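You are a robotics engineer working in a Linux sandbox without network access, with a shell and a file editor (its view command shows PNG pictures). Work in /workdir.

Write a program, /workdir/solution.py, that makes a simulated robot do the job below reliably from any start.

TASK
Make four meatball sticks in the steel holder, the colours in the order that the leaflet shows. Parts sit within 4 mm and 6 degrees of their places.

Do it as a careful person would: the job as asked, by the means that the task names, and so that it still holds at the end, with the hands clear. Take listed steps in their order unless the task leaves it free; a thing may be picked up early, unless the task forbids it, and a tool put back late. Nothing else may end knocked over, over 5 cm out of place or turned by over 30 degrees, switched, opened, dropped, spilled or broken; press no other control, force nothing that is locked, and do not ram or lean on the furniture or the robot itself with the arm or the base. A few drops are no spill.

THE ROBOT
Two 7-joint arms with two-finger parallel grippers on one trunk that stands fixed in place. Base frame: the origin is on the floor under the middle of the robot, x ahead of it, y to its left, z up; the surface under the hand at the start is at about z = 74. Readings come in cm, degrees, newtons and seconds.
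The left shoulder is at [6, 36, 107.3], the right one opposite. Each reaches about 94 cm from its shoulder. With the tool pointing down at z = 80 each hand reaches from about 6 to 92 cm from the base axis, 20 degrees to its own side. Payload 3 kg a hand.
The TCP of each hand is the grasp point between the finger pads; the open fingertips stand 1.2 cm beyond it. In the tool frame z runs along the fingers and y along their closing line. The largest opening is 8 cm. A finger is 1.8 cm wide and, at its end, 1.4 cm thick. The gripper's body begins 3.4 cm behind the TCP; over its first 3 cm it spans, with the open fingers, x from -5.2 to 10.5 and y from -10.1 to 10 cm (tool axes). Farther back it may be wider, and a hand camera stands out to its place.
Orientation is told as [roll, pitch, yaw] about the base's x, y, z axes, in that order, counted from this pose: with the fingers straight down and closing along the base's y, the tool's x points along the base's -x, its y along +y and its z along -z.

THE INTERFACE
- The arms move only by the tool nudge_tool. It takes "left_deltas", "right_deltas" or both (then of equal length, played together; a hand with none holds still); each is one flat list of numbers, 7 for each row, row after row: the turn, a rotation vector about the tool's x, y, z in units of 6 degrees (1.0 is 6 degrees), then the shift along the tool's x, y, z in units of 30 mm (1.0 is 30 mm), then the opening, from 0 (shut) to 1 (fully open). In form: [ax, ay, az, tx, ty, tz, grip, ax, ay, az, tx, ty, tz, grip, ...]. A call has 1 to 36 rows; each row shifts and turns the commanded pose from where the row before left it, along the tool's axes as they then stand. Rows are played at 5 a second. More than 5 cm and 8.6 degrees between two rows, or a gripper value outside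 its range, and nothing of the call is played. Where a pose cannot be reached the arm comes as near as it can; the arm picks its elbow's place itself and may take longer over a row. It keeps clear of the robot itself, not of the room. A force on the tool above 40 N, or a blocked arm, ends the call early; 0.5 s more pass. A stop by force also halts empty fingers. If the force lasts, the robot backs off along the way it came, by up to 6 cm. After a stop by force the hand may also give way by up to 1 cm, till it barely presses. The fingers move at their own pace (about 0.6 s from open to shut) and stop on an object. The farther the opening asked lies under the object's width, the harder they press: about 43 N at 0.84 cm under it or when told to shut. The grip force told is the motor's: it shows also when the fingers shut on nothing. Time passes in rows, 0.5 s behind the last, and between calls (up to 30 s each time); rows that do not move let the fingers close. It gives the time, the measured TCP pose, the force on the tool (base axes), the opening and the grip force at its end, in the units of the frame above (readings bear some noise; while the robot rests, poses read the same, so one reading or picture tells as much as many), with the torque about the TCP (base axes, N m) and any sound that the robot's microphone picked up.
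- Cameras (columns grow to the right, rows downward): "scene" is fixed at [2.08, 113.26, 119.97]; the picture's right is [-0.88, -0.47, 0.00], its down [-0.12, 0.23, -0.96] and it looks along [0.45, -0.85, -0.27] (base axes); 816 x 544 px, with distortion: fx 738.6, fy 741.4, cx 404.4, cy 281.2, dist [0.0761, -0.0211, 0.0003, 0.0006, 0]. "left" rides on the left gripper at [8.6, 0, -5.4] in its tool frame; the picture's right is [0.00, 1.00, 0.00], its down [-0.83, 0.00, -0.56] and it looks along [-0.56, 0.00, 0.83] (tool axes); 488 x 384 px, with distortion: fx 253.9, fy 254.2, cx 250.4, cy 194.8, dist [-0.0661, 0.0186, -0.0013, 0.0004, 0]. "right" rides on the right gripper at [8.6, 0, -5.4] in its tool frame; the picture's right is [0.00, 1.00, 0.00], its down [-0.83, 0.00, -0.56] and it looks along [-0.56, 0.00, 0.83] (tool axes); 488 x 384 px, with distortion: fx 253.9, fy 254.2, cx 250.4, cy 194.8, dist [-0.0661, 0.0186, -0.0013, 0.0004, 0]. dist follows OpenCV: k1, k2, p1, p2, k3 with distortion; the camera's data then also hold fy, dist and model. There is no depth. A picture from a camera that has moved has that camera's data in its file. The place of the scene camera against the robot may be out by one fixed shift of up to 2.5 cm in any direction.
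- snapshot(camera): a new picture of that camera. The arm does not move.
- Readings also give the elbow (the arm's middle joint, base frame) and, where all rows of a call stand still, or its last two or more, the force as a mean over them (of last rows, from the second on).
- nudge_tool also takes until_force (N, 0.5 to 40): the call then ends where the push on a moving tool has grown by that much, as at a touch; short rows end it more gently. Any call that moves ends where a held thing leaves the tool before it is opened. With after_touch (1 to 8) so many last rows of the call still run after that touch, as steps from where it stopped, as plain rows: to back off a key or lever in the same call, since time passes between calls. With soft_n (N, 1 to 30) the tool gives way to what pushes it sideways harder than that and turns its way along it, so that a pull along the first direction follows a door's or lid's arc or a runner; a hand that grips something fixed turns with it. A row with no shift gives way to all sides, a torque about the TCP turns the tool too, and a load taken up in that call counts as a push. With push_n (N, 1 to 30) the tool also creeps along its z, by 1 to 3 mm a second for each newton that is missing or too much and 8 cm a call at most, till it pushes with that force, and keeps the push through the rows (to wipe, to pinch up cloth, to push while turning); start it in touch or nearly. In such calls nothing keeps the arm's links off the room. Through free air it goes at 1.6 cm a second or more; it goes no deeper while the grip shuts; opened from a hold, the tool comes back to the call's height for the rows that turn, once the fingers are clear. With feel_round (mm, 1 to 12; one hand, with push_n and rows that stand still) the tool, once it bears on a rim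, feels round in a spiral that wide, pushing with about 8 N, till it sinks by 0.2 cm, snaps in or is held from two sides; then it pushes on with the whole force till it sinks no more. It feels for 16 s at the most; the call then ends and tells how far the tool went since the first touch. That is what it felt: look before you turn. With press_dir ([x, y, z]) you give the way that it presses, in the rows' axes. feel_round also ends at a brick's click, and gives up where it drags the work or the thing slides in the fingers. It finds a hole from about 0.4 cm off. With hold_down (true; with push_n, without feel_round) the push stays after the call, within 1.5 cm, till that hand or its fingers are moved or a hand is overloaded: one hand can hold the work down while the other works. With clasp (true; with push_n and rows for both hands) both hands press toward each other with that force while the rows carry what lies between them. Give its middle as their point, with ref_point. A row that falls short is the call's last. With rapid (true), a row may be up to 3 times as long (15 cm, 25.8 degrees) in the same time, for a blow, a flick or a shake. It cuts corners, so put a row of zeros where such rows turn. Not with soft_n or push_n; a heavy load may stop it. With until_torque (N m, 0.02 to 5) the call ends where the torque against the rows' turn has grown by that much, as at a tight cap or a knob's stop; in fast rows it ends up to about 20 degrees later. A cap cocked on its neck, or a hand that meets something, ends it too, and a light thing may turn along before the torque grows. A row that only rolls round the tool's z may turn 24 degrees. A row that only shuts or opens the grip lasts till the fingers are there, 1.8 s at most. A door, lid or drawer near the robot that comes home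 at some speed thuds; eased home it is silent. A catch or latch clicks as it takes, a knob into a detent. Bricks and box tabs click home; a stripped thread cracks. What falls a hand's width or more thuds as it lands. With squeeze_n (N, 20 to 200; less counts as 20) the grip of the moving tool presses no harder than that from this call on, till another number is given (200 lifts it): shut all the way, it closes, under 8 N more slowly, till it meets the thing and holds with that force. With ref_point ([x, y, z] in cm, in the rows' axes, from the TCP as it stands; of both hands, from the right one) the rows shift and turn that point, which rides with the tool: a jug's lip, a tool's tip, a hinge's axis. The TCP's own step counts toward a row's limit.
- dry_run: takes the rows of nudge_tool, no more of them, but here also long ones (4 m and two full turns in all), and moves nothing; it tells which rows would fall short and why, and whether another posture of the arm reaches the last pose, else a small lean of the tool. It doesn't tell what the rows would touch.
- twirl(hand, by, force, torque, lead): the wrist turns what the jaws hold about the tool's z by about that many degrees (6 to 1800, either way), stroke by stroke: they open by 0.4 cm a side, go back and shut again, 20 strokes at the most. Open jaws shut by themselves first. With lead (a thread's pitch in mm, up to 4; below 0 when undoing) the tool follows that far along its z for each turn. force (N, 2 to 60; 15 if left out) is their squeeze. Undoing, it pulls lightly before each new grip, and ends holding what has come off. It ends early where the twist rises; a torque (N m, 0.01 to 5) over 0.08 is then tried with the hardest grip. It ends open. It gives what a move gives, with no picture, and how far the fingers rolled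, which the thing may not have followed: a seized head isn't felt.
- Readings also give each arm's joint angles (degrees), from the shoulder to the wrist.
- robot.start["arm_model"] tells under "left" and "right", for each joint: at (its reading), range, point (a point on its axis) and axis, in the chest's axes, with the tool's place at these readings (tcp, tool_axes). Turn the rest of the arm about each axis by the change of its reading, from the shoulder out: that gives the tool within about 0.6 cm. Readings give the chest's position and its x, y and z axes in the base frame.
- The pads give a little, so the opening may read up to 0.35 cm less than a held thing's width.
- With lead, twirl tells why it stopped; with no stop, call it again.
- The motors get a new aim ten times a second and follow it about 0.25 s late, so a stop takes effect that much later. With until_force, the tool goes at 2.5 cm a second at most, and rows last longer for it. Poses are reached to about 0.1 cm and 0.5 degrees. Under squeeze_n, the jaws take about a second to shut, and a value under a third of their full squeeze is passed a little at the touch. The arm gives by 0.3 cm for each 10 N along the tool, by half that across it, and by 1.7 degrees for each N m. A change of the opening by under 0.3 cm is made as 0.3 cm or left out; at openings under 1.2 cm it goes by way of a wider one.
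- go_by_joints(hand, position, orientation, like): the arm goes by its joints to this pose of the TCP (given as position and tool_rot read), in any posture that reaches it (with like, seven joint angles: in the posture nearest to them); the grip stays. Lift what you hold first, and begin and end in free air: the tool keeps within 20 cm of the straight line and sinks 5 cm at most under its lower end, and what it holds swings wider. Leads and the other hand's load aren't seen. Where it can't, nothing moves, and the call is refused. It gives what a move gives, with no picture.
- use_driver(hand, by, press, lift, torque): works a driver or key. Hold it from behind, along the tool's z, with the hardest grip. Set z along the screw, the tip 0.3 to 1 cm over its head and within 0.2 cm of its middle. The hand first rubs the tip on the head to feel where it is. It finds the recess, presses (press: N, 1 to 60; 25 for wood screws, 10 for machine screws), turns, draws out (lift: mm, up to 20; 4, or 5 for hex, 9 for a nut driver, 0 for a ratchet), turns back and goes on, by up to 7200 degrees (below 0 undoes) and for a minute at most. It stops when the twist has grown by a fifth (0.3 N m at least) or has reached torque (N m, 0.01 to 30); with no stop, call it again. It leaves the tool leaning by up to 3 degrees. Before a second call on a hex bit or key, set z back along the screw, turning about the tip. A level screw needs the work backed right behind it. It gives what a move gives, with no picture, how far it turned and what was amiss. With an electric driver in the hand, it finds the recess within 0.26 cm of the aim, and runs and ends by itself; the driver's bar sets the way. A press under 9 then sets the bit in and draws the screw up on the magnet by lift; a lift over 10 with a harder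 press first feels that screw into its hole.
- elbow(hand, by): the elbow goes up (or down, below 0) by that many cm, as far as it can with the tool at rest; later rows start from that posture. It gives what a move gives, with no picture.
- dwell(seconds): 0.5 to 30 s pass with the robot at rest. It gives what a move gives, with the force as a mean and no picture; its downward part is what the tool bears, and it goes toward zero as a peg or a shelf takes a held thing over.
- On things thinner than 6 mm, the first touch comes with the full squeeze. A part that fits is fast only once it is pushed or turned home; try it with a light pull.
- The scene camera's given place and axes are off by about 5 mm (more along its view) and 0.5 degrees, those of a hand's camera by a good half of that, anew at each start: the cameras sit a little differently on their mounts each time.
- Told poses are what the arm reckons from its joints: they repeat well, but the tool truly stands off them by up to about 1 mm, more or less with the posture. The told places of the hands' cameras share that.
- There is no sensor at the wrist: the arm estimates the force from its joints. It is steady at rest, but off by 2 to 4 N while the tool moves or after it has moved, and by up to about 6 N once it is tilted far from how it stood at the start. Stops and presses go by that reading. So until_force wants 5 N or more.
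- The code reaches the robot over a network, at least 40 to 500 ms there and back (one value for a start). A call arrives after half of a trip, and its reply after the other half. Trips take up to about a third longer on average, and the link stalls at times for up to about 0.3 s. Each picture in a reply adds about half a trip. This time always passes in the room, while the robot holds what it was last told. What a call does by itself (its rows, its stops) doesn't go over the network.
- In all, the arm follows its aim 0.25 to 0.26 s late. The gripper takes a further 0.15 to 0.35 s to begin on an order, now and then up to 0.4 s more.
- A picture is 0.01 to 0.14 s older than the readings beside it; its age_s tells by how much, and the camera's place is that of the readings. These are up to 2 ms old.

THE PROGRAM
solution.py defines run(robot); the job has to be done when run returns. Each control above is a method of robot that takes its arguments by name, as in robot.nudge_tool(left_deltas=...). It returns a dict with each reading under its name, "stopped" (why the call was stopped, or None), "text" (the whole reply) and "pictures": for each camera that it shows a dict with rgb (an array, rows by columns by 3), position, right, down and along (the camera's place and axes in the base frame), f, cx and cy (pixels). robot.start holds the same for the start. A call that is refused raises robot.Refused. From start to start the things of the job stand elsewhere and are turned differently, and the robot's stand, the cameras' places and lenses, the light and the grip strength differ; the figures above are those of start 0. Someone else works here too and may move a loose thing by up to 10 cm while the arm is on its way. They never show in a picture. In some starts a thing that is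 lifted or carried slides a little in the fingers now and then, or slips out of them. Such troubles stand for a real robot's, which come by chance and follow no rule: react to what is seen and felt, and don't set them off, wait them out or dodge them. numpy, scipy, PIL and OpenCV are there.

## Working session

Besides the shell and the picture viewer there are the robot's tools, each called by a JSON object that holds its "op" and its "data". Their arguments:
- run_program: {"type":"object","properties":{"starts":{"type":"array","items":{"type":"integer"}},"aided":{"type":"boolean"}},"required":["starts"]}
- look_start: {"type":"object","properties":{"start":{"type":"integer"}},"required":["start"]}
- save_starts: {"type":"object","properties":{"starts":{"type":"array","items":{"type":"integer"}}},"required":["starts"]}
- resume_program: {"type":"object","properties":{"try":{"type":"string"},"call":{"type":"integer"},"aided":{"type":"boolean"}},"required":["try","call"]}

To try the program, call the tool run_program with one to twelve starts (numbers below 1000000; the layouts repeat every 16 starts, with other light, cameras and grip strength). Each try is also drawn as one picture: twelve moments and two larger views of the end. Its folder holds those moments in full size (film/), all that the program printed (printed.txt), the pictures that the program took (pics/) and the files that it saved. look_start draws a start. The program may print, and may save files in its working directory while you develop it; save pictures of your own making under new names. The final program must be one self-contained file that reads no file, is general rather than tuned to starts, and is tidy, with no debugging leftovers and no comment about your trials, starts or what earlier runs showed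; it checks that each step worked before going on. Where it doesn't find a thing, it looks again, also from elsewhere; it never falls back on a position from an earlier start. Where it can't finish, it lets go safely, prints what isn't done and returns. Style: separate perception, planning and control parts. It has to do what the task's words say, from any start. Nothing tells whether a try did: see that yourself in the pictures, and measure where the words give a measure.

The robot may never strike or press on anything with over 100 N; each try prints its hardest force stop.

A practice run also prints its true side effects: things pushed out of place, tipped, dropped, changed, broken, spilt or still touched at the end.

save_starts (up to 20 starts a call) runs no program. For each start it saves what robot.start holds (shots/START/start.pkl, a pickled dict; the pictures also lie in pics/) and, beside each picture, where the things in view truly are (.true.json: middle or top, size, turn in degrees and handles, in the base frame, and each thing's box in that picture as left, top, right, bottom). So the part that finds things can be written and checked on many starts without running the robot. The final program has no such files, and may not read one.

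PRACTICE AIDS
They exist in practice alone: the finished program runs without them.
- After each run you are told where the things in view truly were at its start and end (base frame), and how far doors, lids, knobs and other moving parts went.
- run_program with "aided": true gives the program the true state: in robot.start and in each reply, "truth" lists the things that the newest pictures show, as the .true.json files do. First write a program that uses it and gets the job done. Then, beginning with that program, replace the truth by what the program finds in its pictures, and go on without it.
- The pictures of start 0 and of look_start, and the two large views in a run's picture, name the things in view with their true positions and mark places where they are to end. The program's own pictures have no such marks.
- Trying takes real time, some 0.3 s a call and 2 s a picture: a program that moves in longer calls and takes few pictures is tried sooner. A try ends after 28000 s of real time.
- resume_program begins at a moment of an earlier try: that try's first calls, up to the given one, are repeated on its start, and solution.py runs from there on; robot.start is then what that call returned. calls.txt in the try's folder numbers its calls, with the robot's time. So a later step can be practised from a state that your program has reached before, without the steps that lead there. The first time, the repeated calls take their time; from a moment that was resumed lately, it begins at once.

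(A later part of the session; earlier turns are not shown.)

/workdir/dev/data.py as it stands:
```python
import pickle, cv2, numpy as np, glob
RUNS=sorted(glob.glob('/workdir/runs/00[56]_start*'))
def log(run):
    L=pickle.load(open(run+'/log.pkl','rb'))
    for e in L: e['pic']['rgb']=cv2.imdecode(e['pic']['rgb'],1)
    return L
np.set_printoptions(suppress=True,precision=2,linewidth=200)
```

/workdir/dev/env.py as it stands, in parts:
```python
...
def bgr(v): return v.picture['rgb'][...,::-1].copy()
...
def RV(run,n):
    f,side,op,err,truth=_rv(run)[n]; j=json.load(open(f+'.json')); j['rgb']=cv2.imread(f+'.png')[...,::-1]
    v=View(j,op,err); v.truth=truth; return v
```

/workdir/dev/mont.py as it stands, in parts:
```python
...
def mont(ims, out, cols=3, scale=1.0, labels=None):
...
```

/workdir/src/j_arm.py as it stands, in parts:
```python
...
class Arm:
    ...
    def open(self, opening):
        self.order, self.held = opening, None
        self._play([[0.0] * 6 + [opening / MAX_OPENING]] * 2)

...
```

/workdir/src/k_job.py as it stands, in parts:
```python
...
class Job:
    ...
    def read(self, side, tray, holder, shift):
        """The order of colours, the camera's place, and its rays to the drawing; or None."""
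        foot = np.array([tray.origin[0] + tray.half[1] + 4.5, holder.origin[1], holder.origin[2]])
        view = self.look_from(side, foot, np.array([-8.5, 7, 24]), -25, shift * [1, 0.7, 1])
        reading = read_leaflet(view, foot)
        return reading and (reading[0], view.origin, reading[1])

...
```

```bash
cd /workdir && cat src/i_plan.py src/j_arm.py
```

```text
# ======================================================================================
# Planning: where the hand fits, which arm does what, and by which way
# ======================================================================================

BALL_GRIP = np.array([0.0, 0.0, 0.55])      # a held ball's centre, in the tool's frame
BALL_OPENING, STICK_OPENING, PINCH_OPENING = 4.6, 2.6, 2.0
STICK_GRIP = 12.5                           # from the foot
HOVER = 7.0
YAWS, PITCHES = range(-195, 196, 15), (0, -10, -20, 10, 20, 30, 40)
UPRIGHT = 16.0                              # a ball tilted more than this is first stood up
URGENCY = 85.0                              # so much cost is accepted to take a fallen stick first
YAW_RANGE = {"left": (-190, 100), "right": (-100, 190)}     # about the bearing from the shoulder
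PARK = {"left": make_pose([42, 45, 104]), "right": make_pose([42, -45, 104])}


def spheres(start, end, radius, spacing=1.0):
    count = int(np.linalg.norm(np.subtract(end, start)) / spacing) + 2
    return np.c_[np.linspace(start, end, count), np.full(count, radius)]


def obstacles(scene, spare=()):
    """All that the hand must miss, as rows of x, y, z, radius; but for the spared things."""
    holder, tray, z = scene.holder, scene.tray, scene.table_z
    parts = [[[*ball.centre, BALL_RADIUS]] for ball in scene.balls if ball not in spare]
    parts += [spheres(foot + 0.6 * UP, foot + 1.3 * UP, 1.0) for foot in scene.stands]
    parts += [spheres(s.foot, s.at(STICK_LENGTH - 0.3), 0.35, 0.7)
              for s in [*scene.sticks, *scene.seated.values()] if s not in spare]
    for index, stack in enumerate(scene.stacks):
        heights = [PLATE_TOP + 0.8, SOCKET_TOP - 0.8]
        parts.append(spheres(*(socket_place(holder, index, h) for h in heights), 1.15))
        parts += [[[*socket_place(holder, index, layer_height(k)), 1.6]] for k in range(len(stack))]
    square = np.array([[1, 1], [1, -1], [-1, -1], [-1, 1], [1, 1]])
    for frame, level in ((holder, z + PLATE_TOP), (tray, z + TRAY_RIM)):
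        corners = frame.outer(np.c_[square * (frame.half - 0.3), np.full(5, level - 0.3 - frame.origin[2])])
        parts += [spheres(a, b, 0.3, 0.8) for a, b in zip(corners, corners[1:])]
    parts.append(spheres(*holder.outer([[12.8, -2.7, 3.2], [12.8, 2.7, 3.2]]), 0.4))
    width = scene.leaflet.half[0]
    for height in np.arange(0, 28, 2.0):
        depth = -height * np.tan(LEAFLET_LEAN)
        corners = scene.leaflet.outer([[-width, -16, height], [-width, depth, height],
                                       [width, depth, height], [width, -16, height]])
        parts += [spheres(a, b, 0.5, 2.5) for a, b in zip(corners, corners[1:])]
    for depth in (0, 6, 12, 18):
        parts.append(spheres([scene.back + depth, -70, z + SHELF_HEIGHT + 0.5],
                             [scene.back + depth, 70, z + SHELF_HEIGHT + 0.5], 0.5, 5.0))
    return np.concatenate(parts)


def layer_height(layer):
    return SOCKET_TOP + BALL_HALF * (2 * layer + 1)


def hand_boxes(opening, held=None):
    """Body, camera, wrist, fingers and the part they hold, as low and high corners in the tool's frame."""
    boxes = [((-2.5, -10.3, -6.5), (2.5, 10.3, -3.4)), ((-3.1, -10.3, -10), (3.1, 10.3, -6.5)),
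             ((-5.2, -3, -8.4), (0, 3, -4.2)), ((0, -1.5, -9.5), (10.6, 1.5, -4.2)),
             ((-4.7, -10.3, -15), (4.7, 10.3, -10)), ((-5.2, -5.5, -29), (5.2, 5.5, -15))]
    for thickness, low, high in ((1.45, -0.8, 1.2), (2.9, -3.4, -0.8)):
        inner, outer = opening / 2, opening / 2 + thickness
        boxes += [((-0.9, inner, low), (0.9, outer, high)), ((-0.9, -outer, low), (0.9, -inner, high))]
    if isinstance(held, Ball):
        boxes.append((held.centre - BALL_HALF, held.centre + BALL_HALF))
    elif isinstance(held, Stick):
        boxes += [(point - 0.3, point + 0.3) for point in held.at(np.linspace(0, STICK_LENGTH, 10))]
    return np.array(boxes, float)


def clearances(poses, boxes, things):
    """For each pose, the least gap between the hand and the things, up to 5 cm."""
    gaps = []
    for pose in poses:
        local = (things[:, :3] - pose[:3]) @ axes_of(pose)
        near = ((local > boxes[:, 0].min(0) - 7) & (local < boxes[:, 1].max(0) + 7)).all(1)
        beyond = np.maximum(boxes[:, None, 0] - local[near], local[near] - boxes[:, None, 1])
        distance = np.linalg.norm(np.maximum(beyond, 0), axis=2) + np.minimum(beyond.max(2), 0)
        gaps.append((distance - things[near, 3]).min(initial=5.0))
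    return np.array(gaps)


def above_ground(scene, pose, opening):
    corners = np.concatenate([box_corners(*box) for box in hand_boxes(opening)]) @ axes_of(pose).T + pose[:3]
    return (corners[:, 2] - scene.ground(corners)).min() > 0.1


def crowding(gaps):
    """The cost of passing this near to things."""
    return 4 * np.maximum(2.0 - gaps, 0) ** 2 + 150 * np.maximum(0.3 - gaps, 0)


def strain(side, pose):
    """The cost of a pose for the arm's joints; infinite where it is out of reach."""
    tool_z = axes_of(pose)[:, 2]
    line = pose[:3] - 20.7 * tool_z - SHOULDER[side]
    stretch = np.hypot(line @ tool_z, np.linalg.norm(np.cross(line, tool_z)) - 8.8)
    twist = pose[5] - bearing(pose[:3] - SHOULDER[side])
    if not (28 < stretch < 71 and YAW_RANGE[side][0] < twist < YAW_RANGE[side][1]):
        return np.inf
    return 0.6 * max(stretch - 66, 0) ** 2 + 0.03 * abs(pose[5]) + 0.15 * abs(pose[4])


def wariness(scene, pose):
    """The cost of a pose like those from which something failed."""
    return 25 * sum(np.linalg.norm(pose[:3] - other[:3]) < 4 and np.abs(pose[3:] - other[3:]).max() < 25
                    for other in scene.mishaps)


def pose_holding(point, grip, yaw, pitch):
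    """The pose that brings a point of the tool's frame to a point of the base frame."""
    pose = make_pose(point, yaw, pitch)
    return shifted(pose, -axes_of(pose) @ grip)


def ranked_poses(scene, side, point, grip, yaws, pitches, opening, spare=(), rises=(0, 3.5, HOVER)):
    """(cost, pose) for the ways in which a hand can come straight down on a point, best first."""
    things, boxes, ranked = obstacles(scene, spare), hand_boxes(opening), []
    for yaw, pitch in itertools.product(yaws, pitches):
        pose = pose_holding(point, grip, yaw, pitch)
        column = [shifted(pose, rise * UP) for rise in rises]
        cost = max(strain(side, pose), strain(side, column[-1]))
        cost += wariness(scene, pose)
        if np.isfinite(cost) and above_ground(scene, pose, opening):
            gap = clearances(column, boxes, things).min()
            if gap > -0.5:
                ranked.append((cost + crowding(gap), pose))
    return sorted(ranked, key=lambda entry: entry[0])


def socket_poses(scene, side, index, pitches):
    """(cost, pose) for working over a socket's stick, with room to look at it from both sides."""
    tip = socket_place(scene.holder, index, BORE_BOTTOM + STICK_LENGTH)
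    ranked = ranked_poses(scene, side, tip, np.zeros(3), range(-45, 46, 15), pitches, BALL_OPENING,
                          spare=scene.seated.values(), rises=(0, 5))
    ranked = [(cost + max(strain(side, look) for look in stereo_poses(tip, pose)), pose) for cost, pose in ranked]
    return sorted((entry for entry in ranked if np.isfinite(entry[0])), key=lambda entry: entry[0])


def stereo_poses(point, pose):
    """Two poses, turned like the given one, that show a stick's top from either side."""
    return [pose_holding(point, np.array([0, aside, 5.0]), pose[5], pose[4]) for aside in (3.2, -3.2)]


def between(start, end, step, turn):
    """Poses from after the start to the end, at most this far and this many degrees apart."""
    count = max(np.linalg.norm(end[:3] - start[:3]) / step, np.linalg.norm(end[3:] - start[3:]) / turn, 1)
    return np.linspace(start, end, int(np.ceil(count)) + 1)[1:]


def routes(scene, side, start, goal, boxes, spare=()):
    """Ways from pose to pose as lists of poses, best first: straight, or up, across and down."""
    def exits(pose, level):
        raised = np.r_[pose[:2], max(level, pose[2]), pose[3:]]
        yield [raised]
        if pose[0] > scene.back - 12:
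            inward = np.array([scene.back - 14 - pose[0], 0, 0])
            yield [shifted(raised, inward)]
            yield [shifted(pose, inward), shifted(raised, inward)]

    options = [[goal]]
    for level in (min(start[2], goal[2]), scene.table_z + 21, scene.table_z + 32):
        options += [[*out, *back[::-1], goal] for out in exits(start, level) for back in exits(goal, level)]
    things, ranked = obstacles(scene, spare), []
    for option in options:
        way = [b for a, b in zip([start] + option, option) if np.abs(a - b).max() > 0.01] or [goal]
        poses = np.concatenate([between(a, b, 1.5, 6) for a, b in zip([start] + way, way)])
        gaps = clearances(poses, boxes, things)
        if gaps.min() > -0.7 and all(np.isfinite(strain(side, pose)) for pose in way[:-1]):
            ranked.append((len(poses) + crowding(gaps).sum(), way))
    return [way for _, way in sorted(ranked, key=lambda entry: entry[0])]


def free_spot(scene, near_y):
    """A place on the table before the tray, with room round it, that both arms reach."""
    front = scene.tray.origin[0] - scene.tray.half[1]
    spots = np.array([[front - gap, y, scene.table_z] for gap in (6, 9, 12) for y in range(-20, 21, 2)])
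    others = np.array([b.centre for b in scene.balls] + [s.at(d) for s in scene.sticks for d in (0, 7, 14)]
                      + [scene.tray.origin])
    room = np.linalg.norm(spots[:, None, :2] - others[:, :2], axis=2).min(1)
    merit = np.minimum(room, 13) + 0.2 * (front - spots[:, 0]) - 0.1 * np.abs(spots[:, 1] - near_y)
    return spots[merit.argmax()]


@dataclass
class Plan:
    """Which hand takes a part in which pose, and its pose over the socket (None: not in one go)."""
    cost: float
    part: object
    side: str
    pick: np.ndarray
    place: np.ndarray = None


def cheapest(plans):
    return min(filter(None, plans), key=lambda plan: plan.cost, default=None)


def mismatch(y, ys, socket_y, socket_ys):
    """The cost of taking the part at y for this socket; parts and sockets pair off from left to right."""
    return 40 * abs(np.mean(np.less(ys, y)) + 0.5 / len(ys)
                    - np.mean(np.less(socket_ys, socket_y)) - 0.5 / len(socket_ys))


def deliveries(scene, part, side, picks, index):
    """Plans that take a part in these poses to a socket, with the pitch kept so that it stays upright."""
    places = socket_poses(scene, side, index, [p for p in PITCHES if abs(p) <= 20])
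    for cost, pick in picks:
        fitting = [(c, pose) for c, pose in places if pose[4] == pick[4]]
        extra, place = fitting[0] if fitting else (40, None)
        yield Plan(cost + extra, part, side, pick, place)


def plan_standing_stick(scene, index, busy_side):
    socket_ys = [socket_place(scene.holder, k, 0)[1] for k in range(STICKS) if k not in scene.seated]
    plans = []
    standing = [stick for stick in scene.sticks if not stick.fallen]
    for stick, side in itertools.product(standing, SHOULDER):
        picks = ranked_poses(scene, side, stick.at(STICK_GRIP), np.zeros(3), range(-45, 46, 15), (0, -10, -20),
                             STICK_OPENING, spare=[stick], rises=(0, 2.5, 5.5))
        extra = 4 * (side != busy_side) + mismatch(stick.foot[1], [s.foot[1] for s in standing],
                                                   socket_place(scene.holder, index, 0)[1], socket_ys)
        plans += deliveries(scene, stick, side, [(cost + extra, pose) for cost, pose in picks], index)
    return cheapest(plan for plan in plans if plan.place is not None)


def in_hand(pose, stick):
    """A stick in the frame of the tool, once the fingers have shut on it at this pose."""
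    return Stick(*((np.array([stick.foot, stick.tip]) - pose[:3]) @ axes_of(pose) * [1, 0, 1]))


def upright_pitch(held):
    """The tool's pitch at which a held stick stands upright."""
    return np.degrees(np.arctan2(held.axis[0], -held.axis[2]))


def plan_fallen_stick(scene, stick, index):
    """A grip with the fingers' very ends: one from which the stick can be erected in a socket, or else any."""
    yaws, things, plans = bearing(stick.axis) + np.arange(-360, 361, 180), obstacles(scene, [stick]), []
    for side, station, pitch in itertools.product(SHOULDER, np.arange(1.0, 13.0, 1.4), range(-40, 41, 10)):
        corner = np.array([-0.9 * np.sign(pitch), 0, 1.2])
        for cost, pick in ranked_poses(scene, side, stick.at(station) + 0.25 * UP, corner, yaws, [pitch],
                                       PINCH_OPENING, spare=[stick]):
            held, places = in_hand(pick, stick), []
            cost += crowding(clearances([shifted(pick, -0.45 * UP)], hand_boxes(PINCH_OPENING), things)[0])
            if index is not None and station > 7.5 and -85 < upright_pitch(held) < 20:
                bottom = socket_place(scene.holder, index, BORE_BOTTOM)
                places = ranked_poses(scene, side, bottom, held.foot, range(-30, 31, 15), [upright_pitch(held)],
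                                      STICK_OPENING, spare=[stick], rises=(0, 2, 4.5))
            extra, place = places[0] if places else (50, None)
            plans.append(Plan(cost + extra + abs(station - 8) - URGENCY, stick, side, pick, place))
    return cheapest(plans)


def plan_lay_down(scene, side, held):
    """The pose in which a held stick is laid on a free place, as flat as can be and along the tray; or None."""
    spot, boxes, things, options = free_spot(scene, 0.0), hand_boxes(STICK_OPENING, held), obstacles(scene), []
    corners = np.concatenate([box_corners(*box) for box in boxes])
    for yaw, pitch in itertools.product(YAWS, range(-50, 51, 5)):
        pose = pose_holding(spot, held.at(STICK_LENGTH / 2), yaw, pitch)
        pose[2] = spot[2] + 0.3 - (corners @ axes_of(pose)[2]).min()
        way = axes_of(pose) @ held.axis
        cost = strain(side, pose) + wariness(scene, pose) + 60 * abs(way[2]) + 20 * abs(way[0])
        if np.isfinite(cost):
            options.append((cost + crowding(clearances([pose], boxes, things)[0]), pose))
    return min(options, key=lambda entry: entry[0], default=(0, None))[1]


def plan_fallen_looks(scene, stick):
    """The hand and the two poses that show a fallen stick well from either side; or None."""
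    aside = 4.0 * heading(bearing(stick.axis) + 90)
    options = []
    for side in SHOULDER:
        pair = [ranked_poses(scene, side, stick.at(STICK_LENGTH / 2) + way * aside, np.array([1.0, 0, 14.0]),
                             range(-90, 91, 30), (-20, -10, 0, 10, 20), MAX_OPENING, rises=(0,)) for way in (1, -1)]
        options += [(cost + other_cost, side, [pose, other]) for (cost, pose), (other_cost, other)
                    in itertools.product(*pair) if (pose[3:] == other[3:]).all()]
    return min(options, key=lambda entry: entry[0])[1:] if options else None


def ball_picks(scene, side, ball):
    return ranked_poses(scene, side, ball.centre, BALL_GRIP, YAWS, PITCHES, BALL_OPENING, spare=[ball])


def plan_ball(scene, order, index, busy_side):
    colour = order[index][len(scene.stacks[index])]
    socket_ys = [socket_place(scene.holder, k, 0)[1] for k in range(STICKS)
                 for wanted in order[k][len(scene.stacks[k]):] if wanted == colour]
    balls = sorted((b for b in scene.balls if b.colour == colour), key=lambda b: -b.trust)[:len(socket_ys)]
    plans = []
    for ball, side in itertools.product(balls, SHOULDER):
        extra = 4 * (side != busy_side) + mismatch(ball.centre[1], [b.centre[1] for b in balls],
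                                                   socket_place(scene.holder, index, 0)[1], socket_ys)
        picks = [(cost + extra, pose) for cost, pose in ball_picks(scene, side, ball)]
        plans += deliveries(scene, ball, side, picks, index)
    return cheapest(plans)


def tilt_left(held_axis, pitch):
    """How far an axis that is fixed in the tool's frame leans with the tool at this pitch."""
    return tilt_of(axes_of(make_pose([0, 0, 0], 0, pitch)) @ held_axis)


def plan_turn(scene, ball):
    """The grip from which the hand can turn a lying ball most nearly upright."""
    def tilt_after(pose):
        return min(tilt_left(ball.axis @ axes_of(pose), pitch) for pitch in PITCHES)

    return cheapest(Plan(cost + 1.5 * tilt_after(pose), ball, side, pose)
                    for side in SHOULDER for cost, pose in ball_picks(scene, side, ball))


def plan_set_down(scene, side, ball):
    """The pose in which a held ball is stood on a free place, as upright as can be; or None."""
    centre = free_spot(scene, 0.0) + (BALL_HALF + 0.1) * UP
    ranked = ranked_poses(scene, side, centre, ball.centre, YAWS, range(-20, 41, 5), BALL_OPENING)
    return min(ranked, key=lambda entry: entry[0] + 3 * tilt_left(ball.axis, entry[1][4]), default=(0, None))[1]


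def lowest_pose(scene, pose):
    """The pose lowered until the hand's body is just over the tips of the seated sticks."""
    tips = np.array([[*stick.at(STICK_LENGTH - 0.3), 0.3] for stick in scene.seated.values()])
    column = [shifted(pose, -depth * UP) for depth in np.arange(0, 6, 0.05)]
    clear = clearances(column, hand_boxes(BALL_OPENING), tips) > 0.4
    return column[max(np.argmin(np.r_[clear, False]) - 1, 0)]


def within_reach(side, pose):
    """The pose, drawn toward the shoulder as far as the arm's length asks."""
    toward = unit((SHOULDER[side] - pose[:3]) * [1, 1, 0])
    options = (shifted(pose, toward * distance) for distance in range(25))
    return next((option for option in options if strain(side, option) < 15), pose)


# ======================================================================================
# Control
# ======================================================================================

class Setback(Exception):
    """A step did not work out; it can be tried anew."""


class Slip(Setback):
    """A part has left the fingers."""


class Arm:
    """One arm with its gripper and its camera."""

    def __init__(self, robot, side):
        self.robot, self.side = robot, side
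        self.mount_error = np.zeros(6)
        self.order = MAX_OPENING    # the opening asked
        self.held = None            # the ball or stick in the fingers, in the tool's frame
        self.first_posture = list(robot.start[f"{side}_joint angles"])
        self._read(robot.start)

    def _read(self, reply):
        self.pose = np.r_[reply[f"{self.side}_position"], reply[f"{self.side}_tool_rot"]].astype(float)
        middle = bearing(self.pose[:3] - SHOULDER[self.side]) + np.mean(YAW_RANGE[self.side])
        self.pose[5] = middle + (self.pose[5] - middle + 180) % 360 - 180
        self.width = reply[f"{self.side}_width"]
        if self.held and (self.width < 0.15 or "left the tool" in (reply["stopped"] or "")):
            self.open(max(self.width + 1, STICK_OPENING))
            raise Slip(f"a part slipped out of the {self.side} hand")

    def to_tool(self, point):
        return (point - self.pose[:3]) @ axes_of(self.pose)

    def from_tool(self, point):
        return self.pose[:3] + axes_of(self.pose) @ point

    def _rows(self, way, step, turn):
        poses = [self.pose]
        for pose in way:
            poses += list(between(poses[-1], pose, step, turn))
        return [[*Rotation.from_matrix(axes_of(a).T @ axes_of(b)).as_rotvec(degrees=True) / 6,
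                 *(b[:3] - a[:3]) @ axes_of(a) / 3, self.order / MAX_OPENING] for a, b in zip(poses, poses[1:])]

    def _play(self, rows, **options):
        """Play rows of nudge_tool; gives whether they ran to their end."""
        for first in range(0, len(rows), 36):
            deltas = {f"{self.side}_deltas": np.ravel(rows[first:first + 36]).tolist()}
            reply = self.robot.nudge_tool(**deltas, **options)
            self._read(reply)
            if reply["stopped"]:
                return False
        return True

    def can_go(self, way):
        rows = self._rows(way, 12, 30)[:36]
        reply = self.robot.dry_run(**{f"{self.side}_deltas": np.ravel(rows).tolist()})
        return "fall short" not in reply["text"]

    def move(self, *way, opening=None):
        """Go through free air along these poses."""
        self.order = self.order if opening is None else opening
        done = self._play(self._rows(way, 3.0, 8.0))
        if not done or np.linalg.norm(self.pose[:3] - way[-1][:3]) > 1.5:
            raise Setback(f"the {self.side} hand did not get through")

    def unwind(self, *way):
        """Follow a way into the open as well as the joints allow, then park in the arm's first posture."""
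        if not self._play(self._rows(way, 3.0, 8.0)):
            raise Setback(f"the {self.side} hand did not get through")
        place, turn = PARK[self.side].reshape(2, 3).tolist()
        try:
            self._read(self.robot.go_by_joints(hand=self.side, position=place, orientation=turn,
                                               like=self.first_posture))
        except self.robot.Refused as refusal:
            raise Setback(f"the {self.side} arm cannot change its posture") from refusal

    def settle(self, pose, opening=None):
        """Go to a pose and take out what is left of the error."""
        for _ in range(3):
            self.move(pose, opening=opening)
            if np.linalg.norm(self.pose[:3] - pose[:3]) < 0.13 and np.abs(self.pose[3:] - pose[3:]).max() < 0.7:
                break

    def feel_way(self, *way, force=7.0, step=0.45):
        """Go slowly along these poses, up to a touch; gives whether they were gone to their end."""
        return self._play(self._rows(way, step, 3.0), until_force=force)

    def shut(self):
        self.order = 0.0
        self._play([[0.0] * 7], squeeze_n=SQUEEZE)

    def open(self, opening):
        self.order, self.held = opening, None
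        self._play([[0.0] * 6 + [opening / MAX_OPENING]] * 2)

    def look(self):
        picture = self.robot.snapshot(camera=self.side)["pictures"][self.side]
        return View(picture, self.width, self.mount_error)
```

```bash
cd /workdir && sed -n 262,375p runs/012_start5/out.txt | cut -c1-260
```

```text
    > measure_stick  t=226
        #204 l 9  [70.74, 12.84, 95.2] [-0.1, -0.2, 0.0] w 2.56 [1.6, 0.1, -0.9] 
        look V205 [70.74 12.84 95.16] [('stick', [70.9, 9.7, 83.3], 2), ('black', [70.7, 12.8, 94.7], 1)]
        #206 l 3  [70.8, 6.54, 95.32] [0.3, 0.0, 0.1] w 2.56 [0.6, -1.3, -1.7] 
        look V207 [70.82  6.57 95.26] [('stick', [70.9, 9.7, 83.3], 2), ('stick', [70.9, 3.2, 83.3], 2), ('black', [70.8, 6.6, 94.7], 1), ('fish', [70.8, 3.2, 80.5], 0)]
    = measure_stick  -> (S[70.78  9.75 76.29]>[71.08  9.53 90.29], V207)
      = hole_axis (V207, [70.87  6.58 94.69]) -> [ 0.06 -0.01  1.  ]
    = held_ball (V207, black@[-0.01 -0.    0.55][ 0. -0. -1.]) -> black@[-0.02  0.01  0.55][ 0. -0. -1.]
      #208 l 2  [71.03, 9.4, 93.44] [-0.3, 0.2, -0.1] w 2.56 [1.3, -0.8, 0.2] 
      #209 l 15 F [70.92, 9.78, 87.36] [0.1, -0.3, -0.1] w 2.56 [1.5, -2.3, 0.8] 
      #210 l 2  [70.86, 9.8, 87.26] [0.1, -0.2, -0.1] w 4.03 [1.4, -1.9, 0.6] 
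      #211 l 3  [70.86, 9.8, 93.72] [0.1, -0.2, -0.1] w 4.03 [0.5, 0.1, -0.8] 
  > stack_reaches (0, 0) t=237
      #213 l 3  [63.78, 9.68, 94.09] [-0.1, -10.3, 0.2] w 4.03 [1.6, -0.8, -0.2] 
      look V214 [63.73  9.71 94.07] []
    = ball_shown_at (V214, [70.81  9.71 80.49]) -> True
  = stack_reaches  -> True
> add_ball (0) t=238
  = plan_ball  -> Plan(27 fish @[77.94  4.7  76.11] left pick [  77.94    4.7    76.66    0.      0.   -180.  ] place [0. 0.])
  > examine (Plan(27 fish @[77.94  4.7  76.11] left pick [  77.94    4.7    76.66    0.      0.   -180.  ] place [0. 0.])) t=238
      #216 l 28  [77.92, 4.72, 83.61] [-0.2, -0.5, 179.9] w 4.64 [0.9, -1.8, 1.0] 
      look V217 [77.91  4.72 83.54] [('fish', [77.8, 4.8, 76.1], 0)]
    = hole_axis (V217, [77.75  4.86 76.11]) -> [-0.01  0.01  1.  ]
  > take_ball  t=245
      #218 l 2  [77.82, 4.87, 79.24] [0.0, 0.2, 180.0] w 4.64 [1.4, 0.8, -0.9] 
    > grasp ([  77.75    4.86   76.66    0.      0.   -180.  ], 2.80) t=247
        #219 l 6 F [77.65, 4.83, 76.66] [0.0, 0.2, 179.9] w 4.64 [1.3, 1.3, 0.6] 
        #220 l 1  [77.7, 4.84, 76.6] [0.2, -0.2, 180.0] w 2.63 [1.1, 0.6, 0.8] 
      #221 l 3  [77.72, 4.84, 83.58] [0.2, -0.2, 180.0] w 2.63 [0.6, -0.2, -2.4] 
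  > thread_ball (0, [70.75  9.77 90.31  0.    0.    0.  ]) t=252
    > measure_stick  t=252
        #223 l 27  [70.8, 6.43, 95.27] [0.1, -0.3, -0.2] w 2.63 [2.5, -1.6, 0.0] 
        look V224 [70.81  6.49 95.21] [('stick', [70.9, 9.8, 83.3], 2), ('stick', [70.9, 3.2, 83.3], 2), ('black', [70.8, 9.8, 80.5], 0), ('fish', [70.7, 6.5, 94.8], 1), ('fish', [70.8, 3.2, 80.5], 0)]
        #225 l 3  [70.7, 12.94, 95.28] [-0.1, 0.2, 0.1] w 2.63 [1.5, -1.7, -1.1] 
        look V226 [70.69 12.98 95.27] [('stick', [70.9, 9.8, 83.3], 2), ('black', [70.8, 9.8, 80.5], 0), ('fish', [70.6, 12.9, 94.9], 1)]
    = measure_stick  -> (S[70.81  9.78 76.29]>[71.11  9.8  90.29], V226)
      = hole_axis (V226, [69.19 13.02 95.59]) -> [0.16 0.02 0.99]
    = held_ball (V226, fish @[ 0.06 -0.    0.49][-0.  0. -1.]) -> fish @[ 0.46 -0.    0.47][-0.  0. -1.]
      #227 l 2  [71.58, 9.89, 93.31] [0.2, -0.1, 0.2] w 2.63 [1.5, -0.2, 0.4] 
      #228 l 15 F [71.34, 9.63, 87.28] [0.2, -0.1, 0.2] w 2.63 [2.9, -1.8, 0.3] 
      #229 l 2  [71.34, 9.64, 87.29] [-0.1, 0.3, 0.2] w 4.03 [1.5, -2.1, -0.3] 
      #230 l 3  [71.34, 9.66, 93.82] [0.0, 0.3, 0.1] w 4.03 [0.0, -2.6, 1.2] 
  > stack_reaches (0, 1) t=266
      #232 l 3  [63.75, 9.74, 93.93] [-0.3, -10.2, 0.1] w 4.03 [1.7, -0.5, -1.7] 
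      look V233 [63.74  9.75 93.91] []
    = ball_shown_at (V233, [70.81  9.71 82.89]) -> False
      #235 l 3  [59.81, 14.76, 95.04] [0.1, -10.0, 0.0] w 4.03 [2.3, -1.0, 0.4] 
      look V236 [59.81 14.81 95.04] []
    = ball_shown_at (V236, [70.81  9.71 82.89]) -> False
      #238 l 4  [61.83, 4.62, 97.03] [0.3, -9.8, 0.0] w 4.03 [1.9, -0.4, -0.6] 
      look V239 [61.81  4.64 97.  ] []
    = ball_shown_at (V239, [70.81  9.71 82.89]) -> False
  = stack_reaches  -> False
!! a fish ball is not on its stick
> let_go () t=270
> add_ball (0) t=270
  = plan_ball  -> Plan(29 fish @[ 84.54 -30.87  76.11] right pick [ 84.44 -30.87  76.65   0.   -10.     0.  ] place [-10.  30.])
  > search (<function Job.add_ball.<locals>.<lambda> at 0x7f57a29ae8e0>) t=270
      #241 l 9  [54.81, 29.04, 104.99] [-0.4, 24.7, -0.5] w 7.99 [0.2, -1.0, -1.1] 
      look V242 [ 54.83  29.15 104.93] []
      #244 l 6  [71.8, 32.15, 100.97] [0.3, 10.2, 0.1] w 7.99 [0.4, -1.6, -2.5] 
      look V245 [ 71.83  32.13 100.93] []
      #247 l 3  [75.14, 38.93, 96.89] [0.1, -9.6, -0.1] w 7.99 [1.2, -0.2, 1.2] 
      look V248 [75.14 39.03 96.89] []
      #250 l 12  [58.86, 8.99, 103.0] [0.0, 19.5, 0.3] w 7.99 [2.2, 0.0, -1.7] 
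      look V251 [ 58.8    8.98 102.98] [('prawn', [55.8, 9.4, 75.2], 0)]
> add_ball (0) t=280
  = plan_ball  -> Plan(26 fish @[84.84 13.92 76.11] left pick [ 84.75  13.92  76.65   0.   -10.     0.  ] place [-10.   0.])
  > examine (Plan(26 fish @[84.84 13.92 76.11] left pick [ 84.75  13.92  76.65   0.   -10.     0.  ] place [-10.   0.])) t=280
      #253 l 12  [84.75, 13.82, 83.62] [-0.3, -9.9, 0.1] w 4.61 [-0.1, 1.2, -0.1] 
      look V254 [84.72 13.85 83.56] [('fish', [84.6, 14.2, 76.2], 76)]
    = hole_axis (V254, [84.72 14.16 76.11]) -> None
  > stand_up (Plan(26 fish @[84.72 14.16 76.11] left pick [ 84.75  13.92  76.65   0.   -10.     0.  ] place [-10.   0.])) t=284
    > examine (Plan(26 fish @[84.72 14.16 76.11] left pick [ 84.75  13.92  76.65   0.   -10.     0.  ] place [-10.   0.])) t=284
        #256 l 1  [84.68, 13.89, 83.6] [-0.3, -9.9, 0.1] w 4.61 [0.3, 1.3, -0.3] 
        look V257 [84.69 13.94 83.59] [('fish', [84.6, 14.2, 76.2], 76)]
      = hole_axis (V257, [84.75 14.16 76.11]) -> None
    > take_ball  t=285
        #258 l 2  [84.73, 14.23, 79.36] [0.4, -10.2, 0.0] w 4.61 [1.9, 0.4, 1.4] 
        #259 l 1  [84.63, 14.14, 79.16] [0.2, -9.7, -0.5] w 4.61 [1.7, -0.7, 0.7] 
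      > grasp ([ 84.65  14.16  76.65   0.   -10.     0.  ], 2.80) t=287
          #260 l 6 F [84.61, 14.11, 76.77] [-0.1, -10.4, 0.1] w 4.61 [1.9, 0.5, 0.3] 
          #261 l 1  [84.6, 14.11, 76.72] [-0.4, -10.3, 0.1] w 2.59 [1.2, -0.2, -0.3] 
        #262 l 3  [84.6, 14.16, 83.58] [-0.3, -10.2, 0.1] w 2.59 [0.6, 1.2, 0.3] 
    > set_ball_down () t=292
      = plan_set_down  -> [ 49.61  -2.    75.92   0.   -10.     0.  ]
        #264 l 21  [49.64, -2.12, 83.01] [0.1, -9.9, 0.1] w 2.59 [0.4, 2.0, -1.5] 
        #265 l 2  [49.63, -1.97, 77.46] [0.1, -9.9, 0.1] w 2.59 [1.7, 0.4, 1.0] 
        #266 l 6 F [49.55, -2.06, 75.84] [0.1, -10.2, -0.2] w 2.59 [2.0, -1.3, 0.5] 
        #267 l 2  [49.56, -2.05, 75.84] [0.1, -10.2, -0.2] w 4.61 [1.9, -1.1, 0.6] 
        #268 l 3  [49.52, -2.05, 82.83] [0.1, -10.2, -0.2] w 4.61 [2.7, -1.7, -0.1] 
> add_ball (0) t=302
  = plan_ball  -> Plan(0 fish @[49.7  -2.06 75.21] left pick [49.7  -2.06 75.76  0.    0.    0.  ] place [0. 0.])
  > examine (Plan(0 fish @[49.7  -2.06 75.21] left pick [49.7  -2.06 75.76  0.    0.    0.  ] place [0. 0.])) t=302
      #270 l 2  [49.69, -2.04, 82.75] [-0.3, -0.1, 0.1] w 4.61 [1.1, -2.1, -0.1] 
      look V271 [49.72 -2.02 82.73] [('fish', [49.6, -2.1, 75.3], 76)]
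    = hole_axis (V271, [49.68 -2.07 75.21]) -> None
  > stand_up (Plan(0 fish @[49.68 -2.07 75.21] left pick [49.7  -2.06 75.76  0.    0.    0.  ] place [0. 0.])) t=304
    > examine (Plan(0 fish @[49.68 -2.07 75.21] left pick [ 49.68  -2.07  75.76   0.     0.   -60.  ] place None)) t=304
        #273 l 8  [49.68, -2.11, 82.77] [0.1, 0.4, -60.2] w 4.61 [1.4, -0.2, -0.1] 
        look V274 [49.71 -2.04 82.75] [('fish', [49.6, -2.1, 75.3], 76)]
      = hole_axis (V274, [49.65 -2.12 75.21]) -> None
    > examine (Plan(0 fish @[49.65 -2.12 75.21] left pick [  49.68   -2.07   75.76    0.      0.   -120.  ] place None)) t=306
        #276 l 8  [49.73, -2.11, 82.74] [0.3, -0.1, -120.0] w 4.61 [2.6, 0.6, -0.3] 
        look V277 [49.73 -2.06 82.72] [('fish', [49.6, -2.1, 75.3], 76)]
      = hole_axis (V277, [49.54 -2.14 75.21]) -> None
    > examine (Plan(0 fish @[49.54 -2.14 75.21] left pick [  49.68   -2.07   75.76    0.      0.   -180.  ] place None)) t=309
        #279 l 8  [49.69, -2.05, 82.67] [-0.4, -0.1, 180.0] w 4.61 [2.0, -1.3, 1.4] 
        look V280 [49.69 -2.   82.64] [('fish', [49.6, -2.1, 75.3], 76)]
      = hole_axis (V280, [49.54 -2.01 75.21]) -> None
    > examine (Plan(0 black@[49.54 -2.01 75.21] left pick [49.7  -2.06 75.76  0.    0.    0.  ] place [0. 0.])) t=312
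        #282 l 23  [49.71, -2.01, 82.71] [-0.4, 0.1, 0.5] w 4.61 [1.1, -0.1, -1.6] 
        look V283 [49.67 -1.98 82.71] [('fish', [49.6, -2.1, 75.3], 76)]
      = hole_axis (V283, [49.67 -2.08 75.21]) -> None
```

```bash
cd /workdir && cat dev/env.py && sed -n 375,420p runs/012_start5/out.txt | cut -c1-200 && tail -3 runs/012_start5/out.txt | cut -c1-900; python - <<'E'
exec(open('dev/env.py').read())
ims=[bgr(RV('012_start5',n)) for n in (224,226,254,271,274,277,280,283,233)]
cv2.imwrite('v/t.png',mont(ims,3))
E
```

```text
import sys,time,glob; sys.path.insert(0,'/workdir/dev')
from data import *; from mont import mont
for f in sorted(glob.glob('/workdir/src/*.py')): exec(compile(open(f).read(),f,'exec'))
C=pickle.load(open('/workdir/v/calib.pkl','rb'))
def bgr(v): return v.picture['rgb'][...,::-1].copy()
def views(run,L,tags,sides=('left','right')): return [View(e['pic'],e['w'],C[run,e['side']]) for e in L if e['tag'] in tags and e['side'] in sides]
import json,os
import functools
@functools.lru_cache(None)
def _rv(run):
    run=sorted(glob.glob('/workdir/runs/%s*'%run))[0]; V=pickle.load(open(run+'/views.pkl','rb'))
    F=sorted((f for f in glob.glob(run+'/pics/*.png') if not os.path.basename(f).startswith('000_')),key=lambda f:int(os.path.basename(f).split('_')[0]))
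    return {n:(f[:-4],*V[n]) for n,f in zip(sorted(V),F)}
def RV(run,n):
    f,side,op,err,truth=_rv(run)[n]; j=json.load(open(f+'.json')); j['rgb']=cv2.imread(f+'.png')[...,::-1]
    v=View(j,op,err); v.truth=truth; return v
      = hole_axis (V283, [49.67 -2.08 75.21]) -> None
    > take_ball  t=317
        #284 l 2  [49.64, -2.08, 78.38] [-0.1, 0.0, -0.1] w 4.61 [1.1, 0.0, -1.4] 
      > grasp ([49.67 -2.08 75.76  0.    0.    0.  ], 2.80) t=318
          #285 l 6 F [49.65, -2.06, 75.7] [-0.1, 0.0, -0.1] w 4.61 [1.1, -0.1, 0.5] 
          #286 l 1  [49.65, -2.06, 75.7] [-0.1, 0.0, -0.1] w 2.59 [1.1, -0.1, 0.3] 
        #287 l 3  [49.61, -2.03, 82.72] [0.2, 0.0, -0.1] w 2.59 [0.7, -1.4, -1.5] 
    > set_ball_down () t=323
      = plan_set_down  -> [49.73 -2.   75.8   0.    0.    0.  ]
        #289 l 1  [49.73, -2.01, 82.84] [0.2, 0.0, -0.1] w 2.59 [1.0, -1.0, -2.1] 
        #290 l 2  [49.75, -2.08, 77.28] [-0.3, -0.2, -0.1] w 2.59 [1.7, -0.7, -0.5] 
        #291 l 6 F [49.75, -2.04, 75.78] [0.0, 0.0, 0.2] w 2.59 [-0.2, -0.9, 0.1] 
        #292 l 2  [49.75, -2.03, 75.79] [0.0, 0.0, 0.2] w 4.61 [-0.2, -0.8, 0.2] 
        #293 l 3  [49.7, -2.06, 82.71] [0.0, 0.0, 0.2] w 4.61 [0.2, -2.1, -1.2] 
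> add_ball (0) t=330
  = plan_ball  -> Plan(0 fish @[49.77 -2.04 75.21] left pick [49.77 -2.04 75.76  0.    0.    0.  ] place [0. 0.])
  > examine (Plan(0 fish @[49.77 -2.04 75.21] left pick [49.77 -2.04 75.76  0.    0.    0.  ] place [0. 0.])) t=330
      #295 l 1  [49.81, -1.98, 82.76] [0.0, 0.0, 0.2] w 4.61 [-0.5, -2.4, -0.3] 
      look V296 [49.79 -1.94 82.75] [('fish', [49.7, -2.0, 75.3], 76)]
    = hole_axis (V296, [49.76 -2.   75.21]) -> None
  > stand_up (Plan(0 fish @[49.76 -2.   75.21] left pick [49.77 -2.04 75.76  0.    0.    0.  ] place [0. 0.])) t=331
    > examine (Plan(0 fish @[49.76 -2.   75.21] left pick [ 49.76  -2.    75.76   0.     0.   -60.  ] place None)) t=331
        #298 l 8  [49.78, -1.99, 82.83] [0.1, 0.3, -60.2] w 4.61 [-0.5, 0.1, -0.3] 
        look V299 [49.77 -1.97 82.8 ] [('fish', [49.7, -2.0, 75.3], 76)]
      = hole_axis (V299, [49.69 -2.08 75.21]) -> None
    > examine (Plan(0 fish @[49.69 -2.08 75.21] left pick [  49.76   -2.     75.76    0.      0.   -120.  ] place None)) t=333
        #301 l 8  [49.8, -1.99, 82.77] [0.2, -0.2, -119.8] w 4.61 [-0.2, -0.6, -1.0] 
        look V302 [49.78 -2.   82.71] [('fish', [49.7, -2.0, 75.3], 76)]
      = hole_axis (V302, [49.62 -2.08 75.21]) -> None
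    > examine (Plan(0 fish @[49.62 -2.08 75.21] left pick [  49.76   -2.     75.76    0.      0.   -180.  ] place None)) t=336
        #304 l 8  [49.72, -2.04, 82.72] [0.1, 0.0, 179.7] w 4.61 [1.4, 1.6, 0.3] 
        look V305 [49.73 -1.98 82.68] [('fish', [49.7, -2.0, 75.3], 76)]
      = hole_axis (V305, [49.62 -1.93 75.21]) -> None
    > examine (Plan(0 black@[49.62 -1.93 75.21] left pick [49.77 -2.04 75.76  0.    0.    0.  ] place [0. 0.])) t=339
        #307 l 23  [49.78, -2.02, 82.74] [0.1, 0.2, 0.4] w 4.61 [-0.4, -0.9, -0.8] 
        look V308 [49.76 -1.99 82.72] [('fish', [49.7, -2.0, 75.3], 76)]
      = hole_axis (V308, [49.76 -2.   75.21]) -> None
    > take_ball  t=344
        #309 l 2  [49.74, -2.02, 78.39] [0.0, 0.1, -0.3] w 4.61 [0.4, -1.3, 0.9] 
      > grasp ([49.76 -2.   75.76  0.    0.    0.  ], 2.80) t=346
          #310 l 6 F [49.76, -2.01, 75.73] [0.0, 0.1, -0.3] w 4.61 [0.7, -0.6, -0.5] 
          #311 l 1  [49.75, -2.0, 75.68] [0.0, 0.1, 0.2] w 2.59 [0.1, -0.6, -0.8] 
        #312 l 3  [49.73, -1.97, 82.65] [0.1, 0.1, 0.2] w 2.59 [0.7, 1.1, -1.9] 
    > set_ball_down () t=350
      = plan_set_down  -> [49.74 -2.   75.78  0.    0.    0.  ]
        #314 l 1  [49.68, -2.03, 82.87] [-0.1, -0.4, -0.2] w 2.59 [0.1, 0.6, -2.1] 
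!! Not done: socket 1 lacks: fish ball, prawn ball
FINAL [('stick', [70.7, 9.8, 83.3], 0), ('stick', [70.7, 3.3, 83.3], 0), ('stick', [70.7, -3.1, 83.3], 0), ('stick', [70.7, -9.7, 83.3], 0), ('black', [70.6, -3.1, 83.0], 180), ('fish', [91.5, -36.9, 75.2], 0), ('prawn', [70.7, 3.3, 83.0], 0), ('black', [70.6, 9.8, 80.5], 0), ('fish', [70.7, -9.7, 85.4], 180), ('prawn', [72.8, 26.0, 76.1], 0), ('black', [70.7, -9.7, 80.5], 0), ('prawn', [70.6, -9.6, 83.0], 0), ('prawn', [70.6, -3.1, 80.5], 0), ('black', [70.7, 3.2, 85.4], 0), ('fish', [70.8, 3.3, 80.5], 0), ('fish', [70.7, -3.2, 85.4], 0)]
real 601.6707723140717 cpu 33.599537742Traceback (most recent call last):
  File "<stdin>", line 3, in <module>
  File "/workdir/dev/mont.py", line 13, in mont
    cv2.imwrite(out,W)
    ~~~~~~~~~~~^^^^^^^
cv2.error: OpenCV(4.12.0) :-1: error: (-5:Bad argument) in function 'imwrite'
> Overload resolution failed:
>  - Expected 'filename' to be a str or path-like object
>  - Expected 'filename' to be a str or path-like object
```

```bash
cd /workdir && cat dev/mont.py; cat dev/ed.py; python - <<'E'
exec(open('dev/env.py').read())
ims=[bgr(RV('012_start5',n)) for n in (224,226,254,271,274,277,280,283,233)]
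mont(ims,'v/t.png',3)
E
```

```text
import sys, cv2, numpy as np
def mont(ims, out, cols=3, scale=1.0, labels=None):
    ims=[cv2.imread(i) if isinstance(i,str) else i for i in ims]
    ims=[cv2.resize(i,None,fx=scale,fy=scale,interpolation=cv2.INTER_CUBIC if scale>1 else cv2.INTER_AREA) for i in ims]
    h=max(i.shape[0] for i in ims); w=max(i.shape[1] for i in ims)
    rows=(len(ims)+cols-1)//cols
    W=np.zeros((rows*h,cols*w,3),np.uint8)
    for k,i in enumerate(ims):
        i=i.copy()
        if i.ndim==2: i=cv2.cvtColor(i,cv2.COLOR_GRAY2BGR)
        if labels: cv2.putText(i,str(labels[k]),(3,14),cv2.FONT_HERSHEY_SIMPLEX,0.45,(0,255,255),1)
        W[k//cols*h:k//cols*h+i.shape[0],k%cols*w:k%cols*w+i.shape[1]]=i
    cv2.imwrite(out,W)
if __name__=='__main__':
    mont(sys.argv[4:],sys.argv[1],int(sys.argv[2]),float(sys.argv[3]),[a.split('/')[-1] for a in sys.argv[4:]])
def sub(p,a,b,new):
    p='/workdir/src/'+p; s=open(p).read(); i=s.index(a); j=s.index(b,i) if b else len(s); open(p,'w').write(s[:i]+new+s[j:])
def rep(p,a,b):
    p='/workdir/src/'+p; s=open(p).read(); assert s.count(a)==1,(p,a,s.count(a)); open(p,'w').write(s.replace(a,b))
def app(p,t): open('/workdir/src/'+p,'a').write(t)
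```

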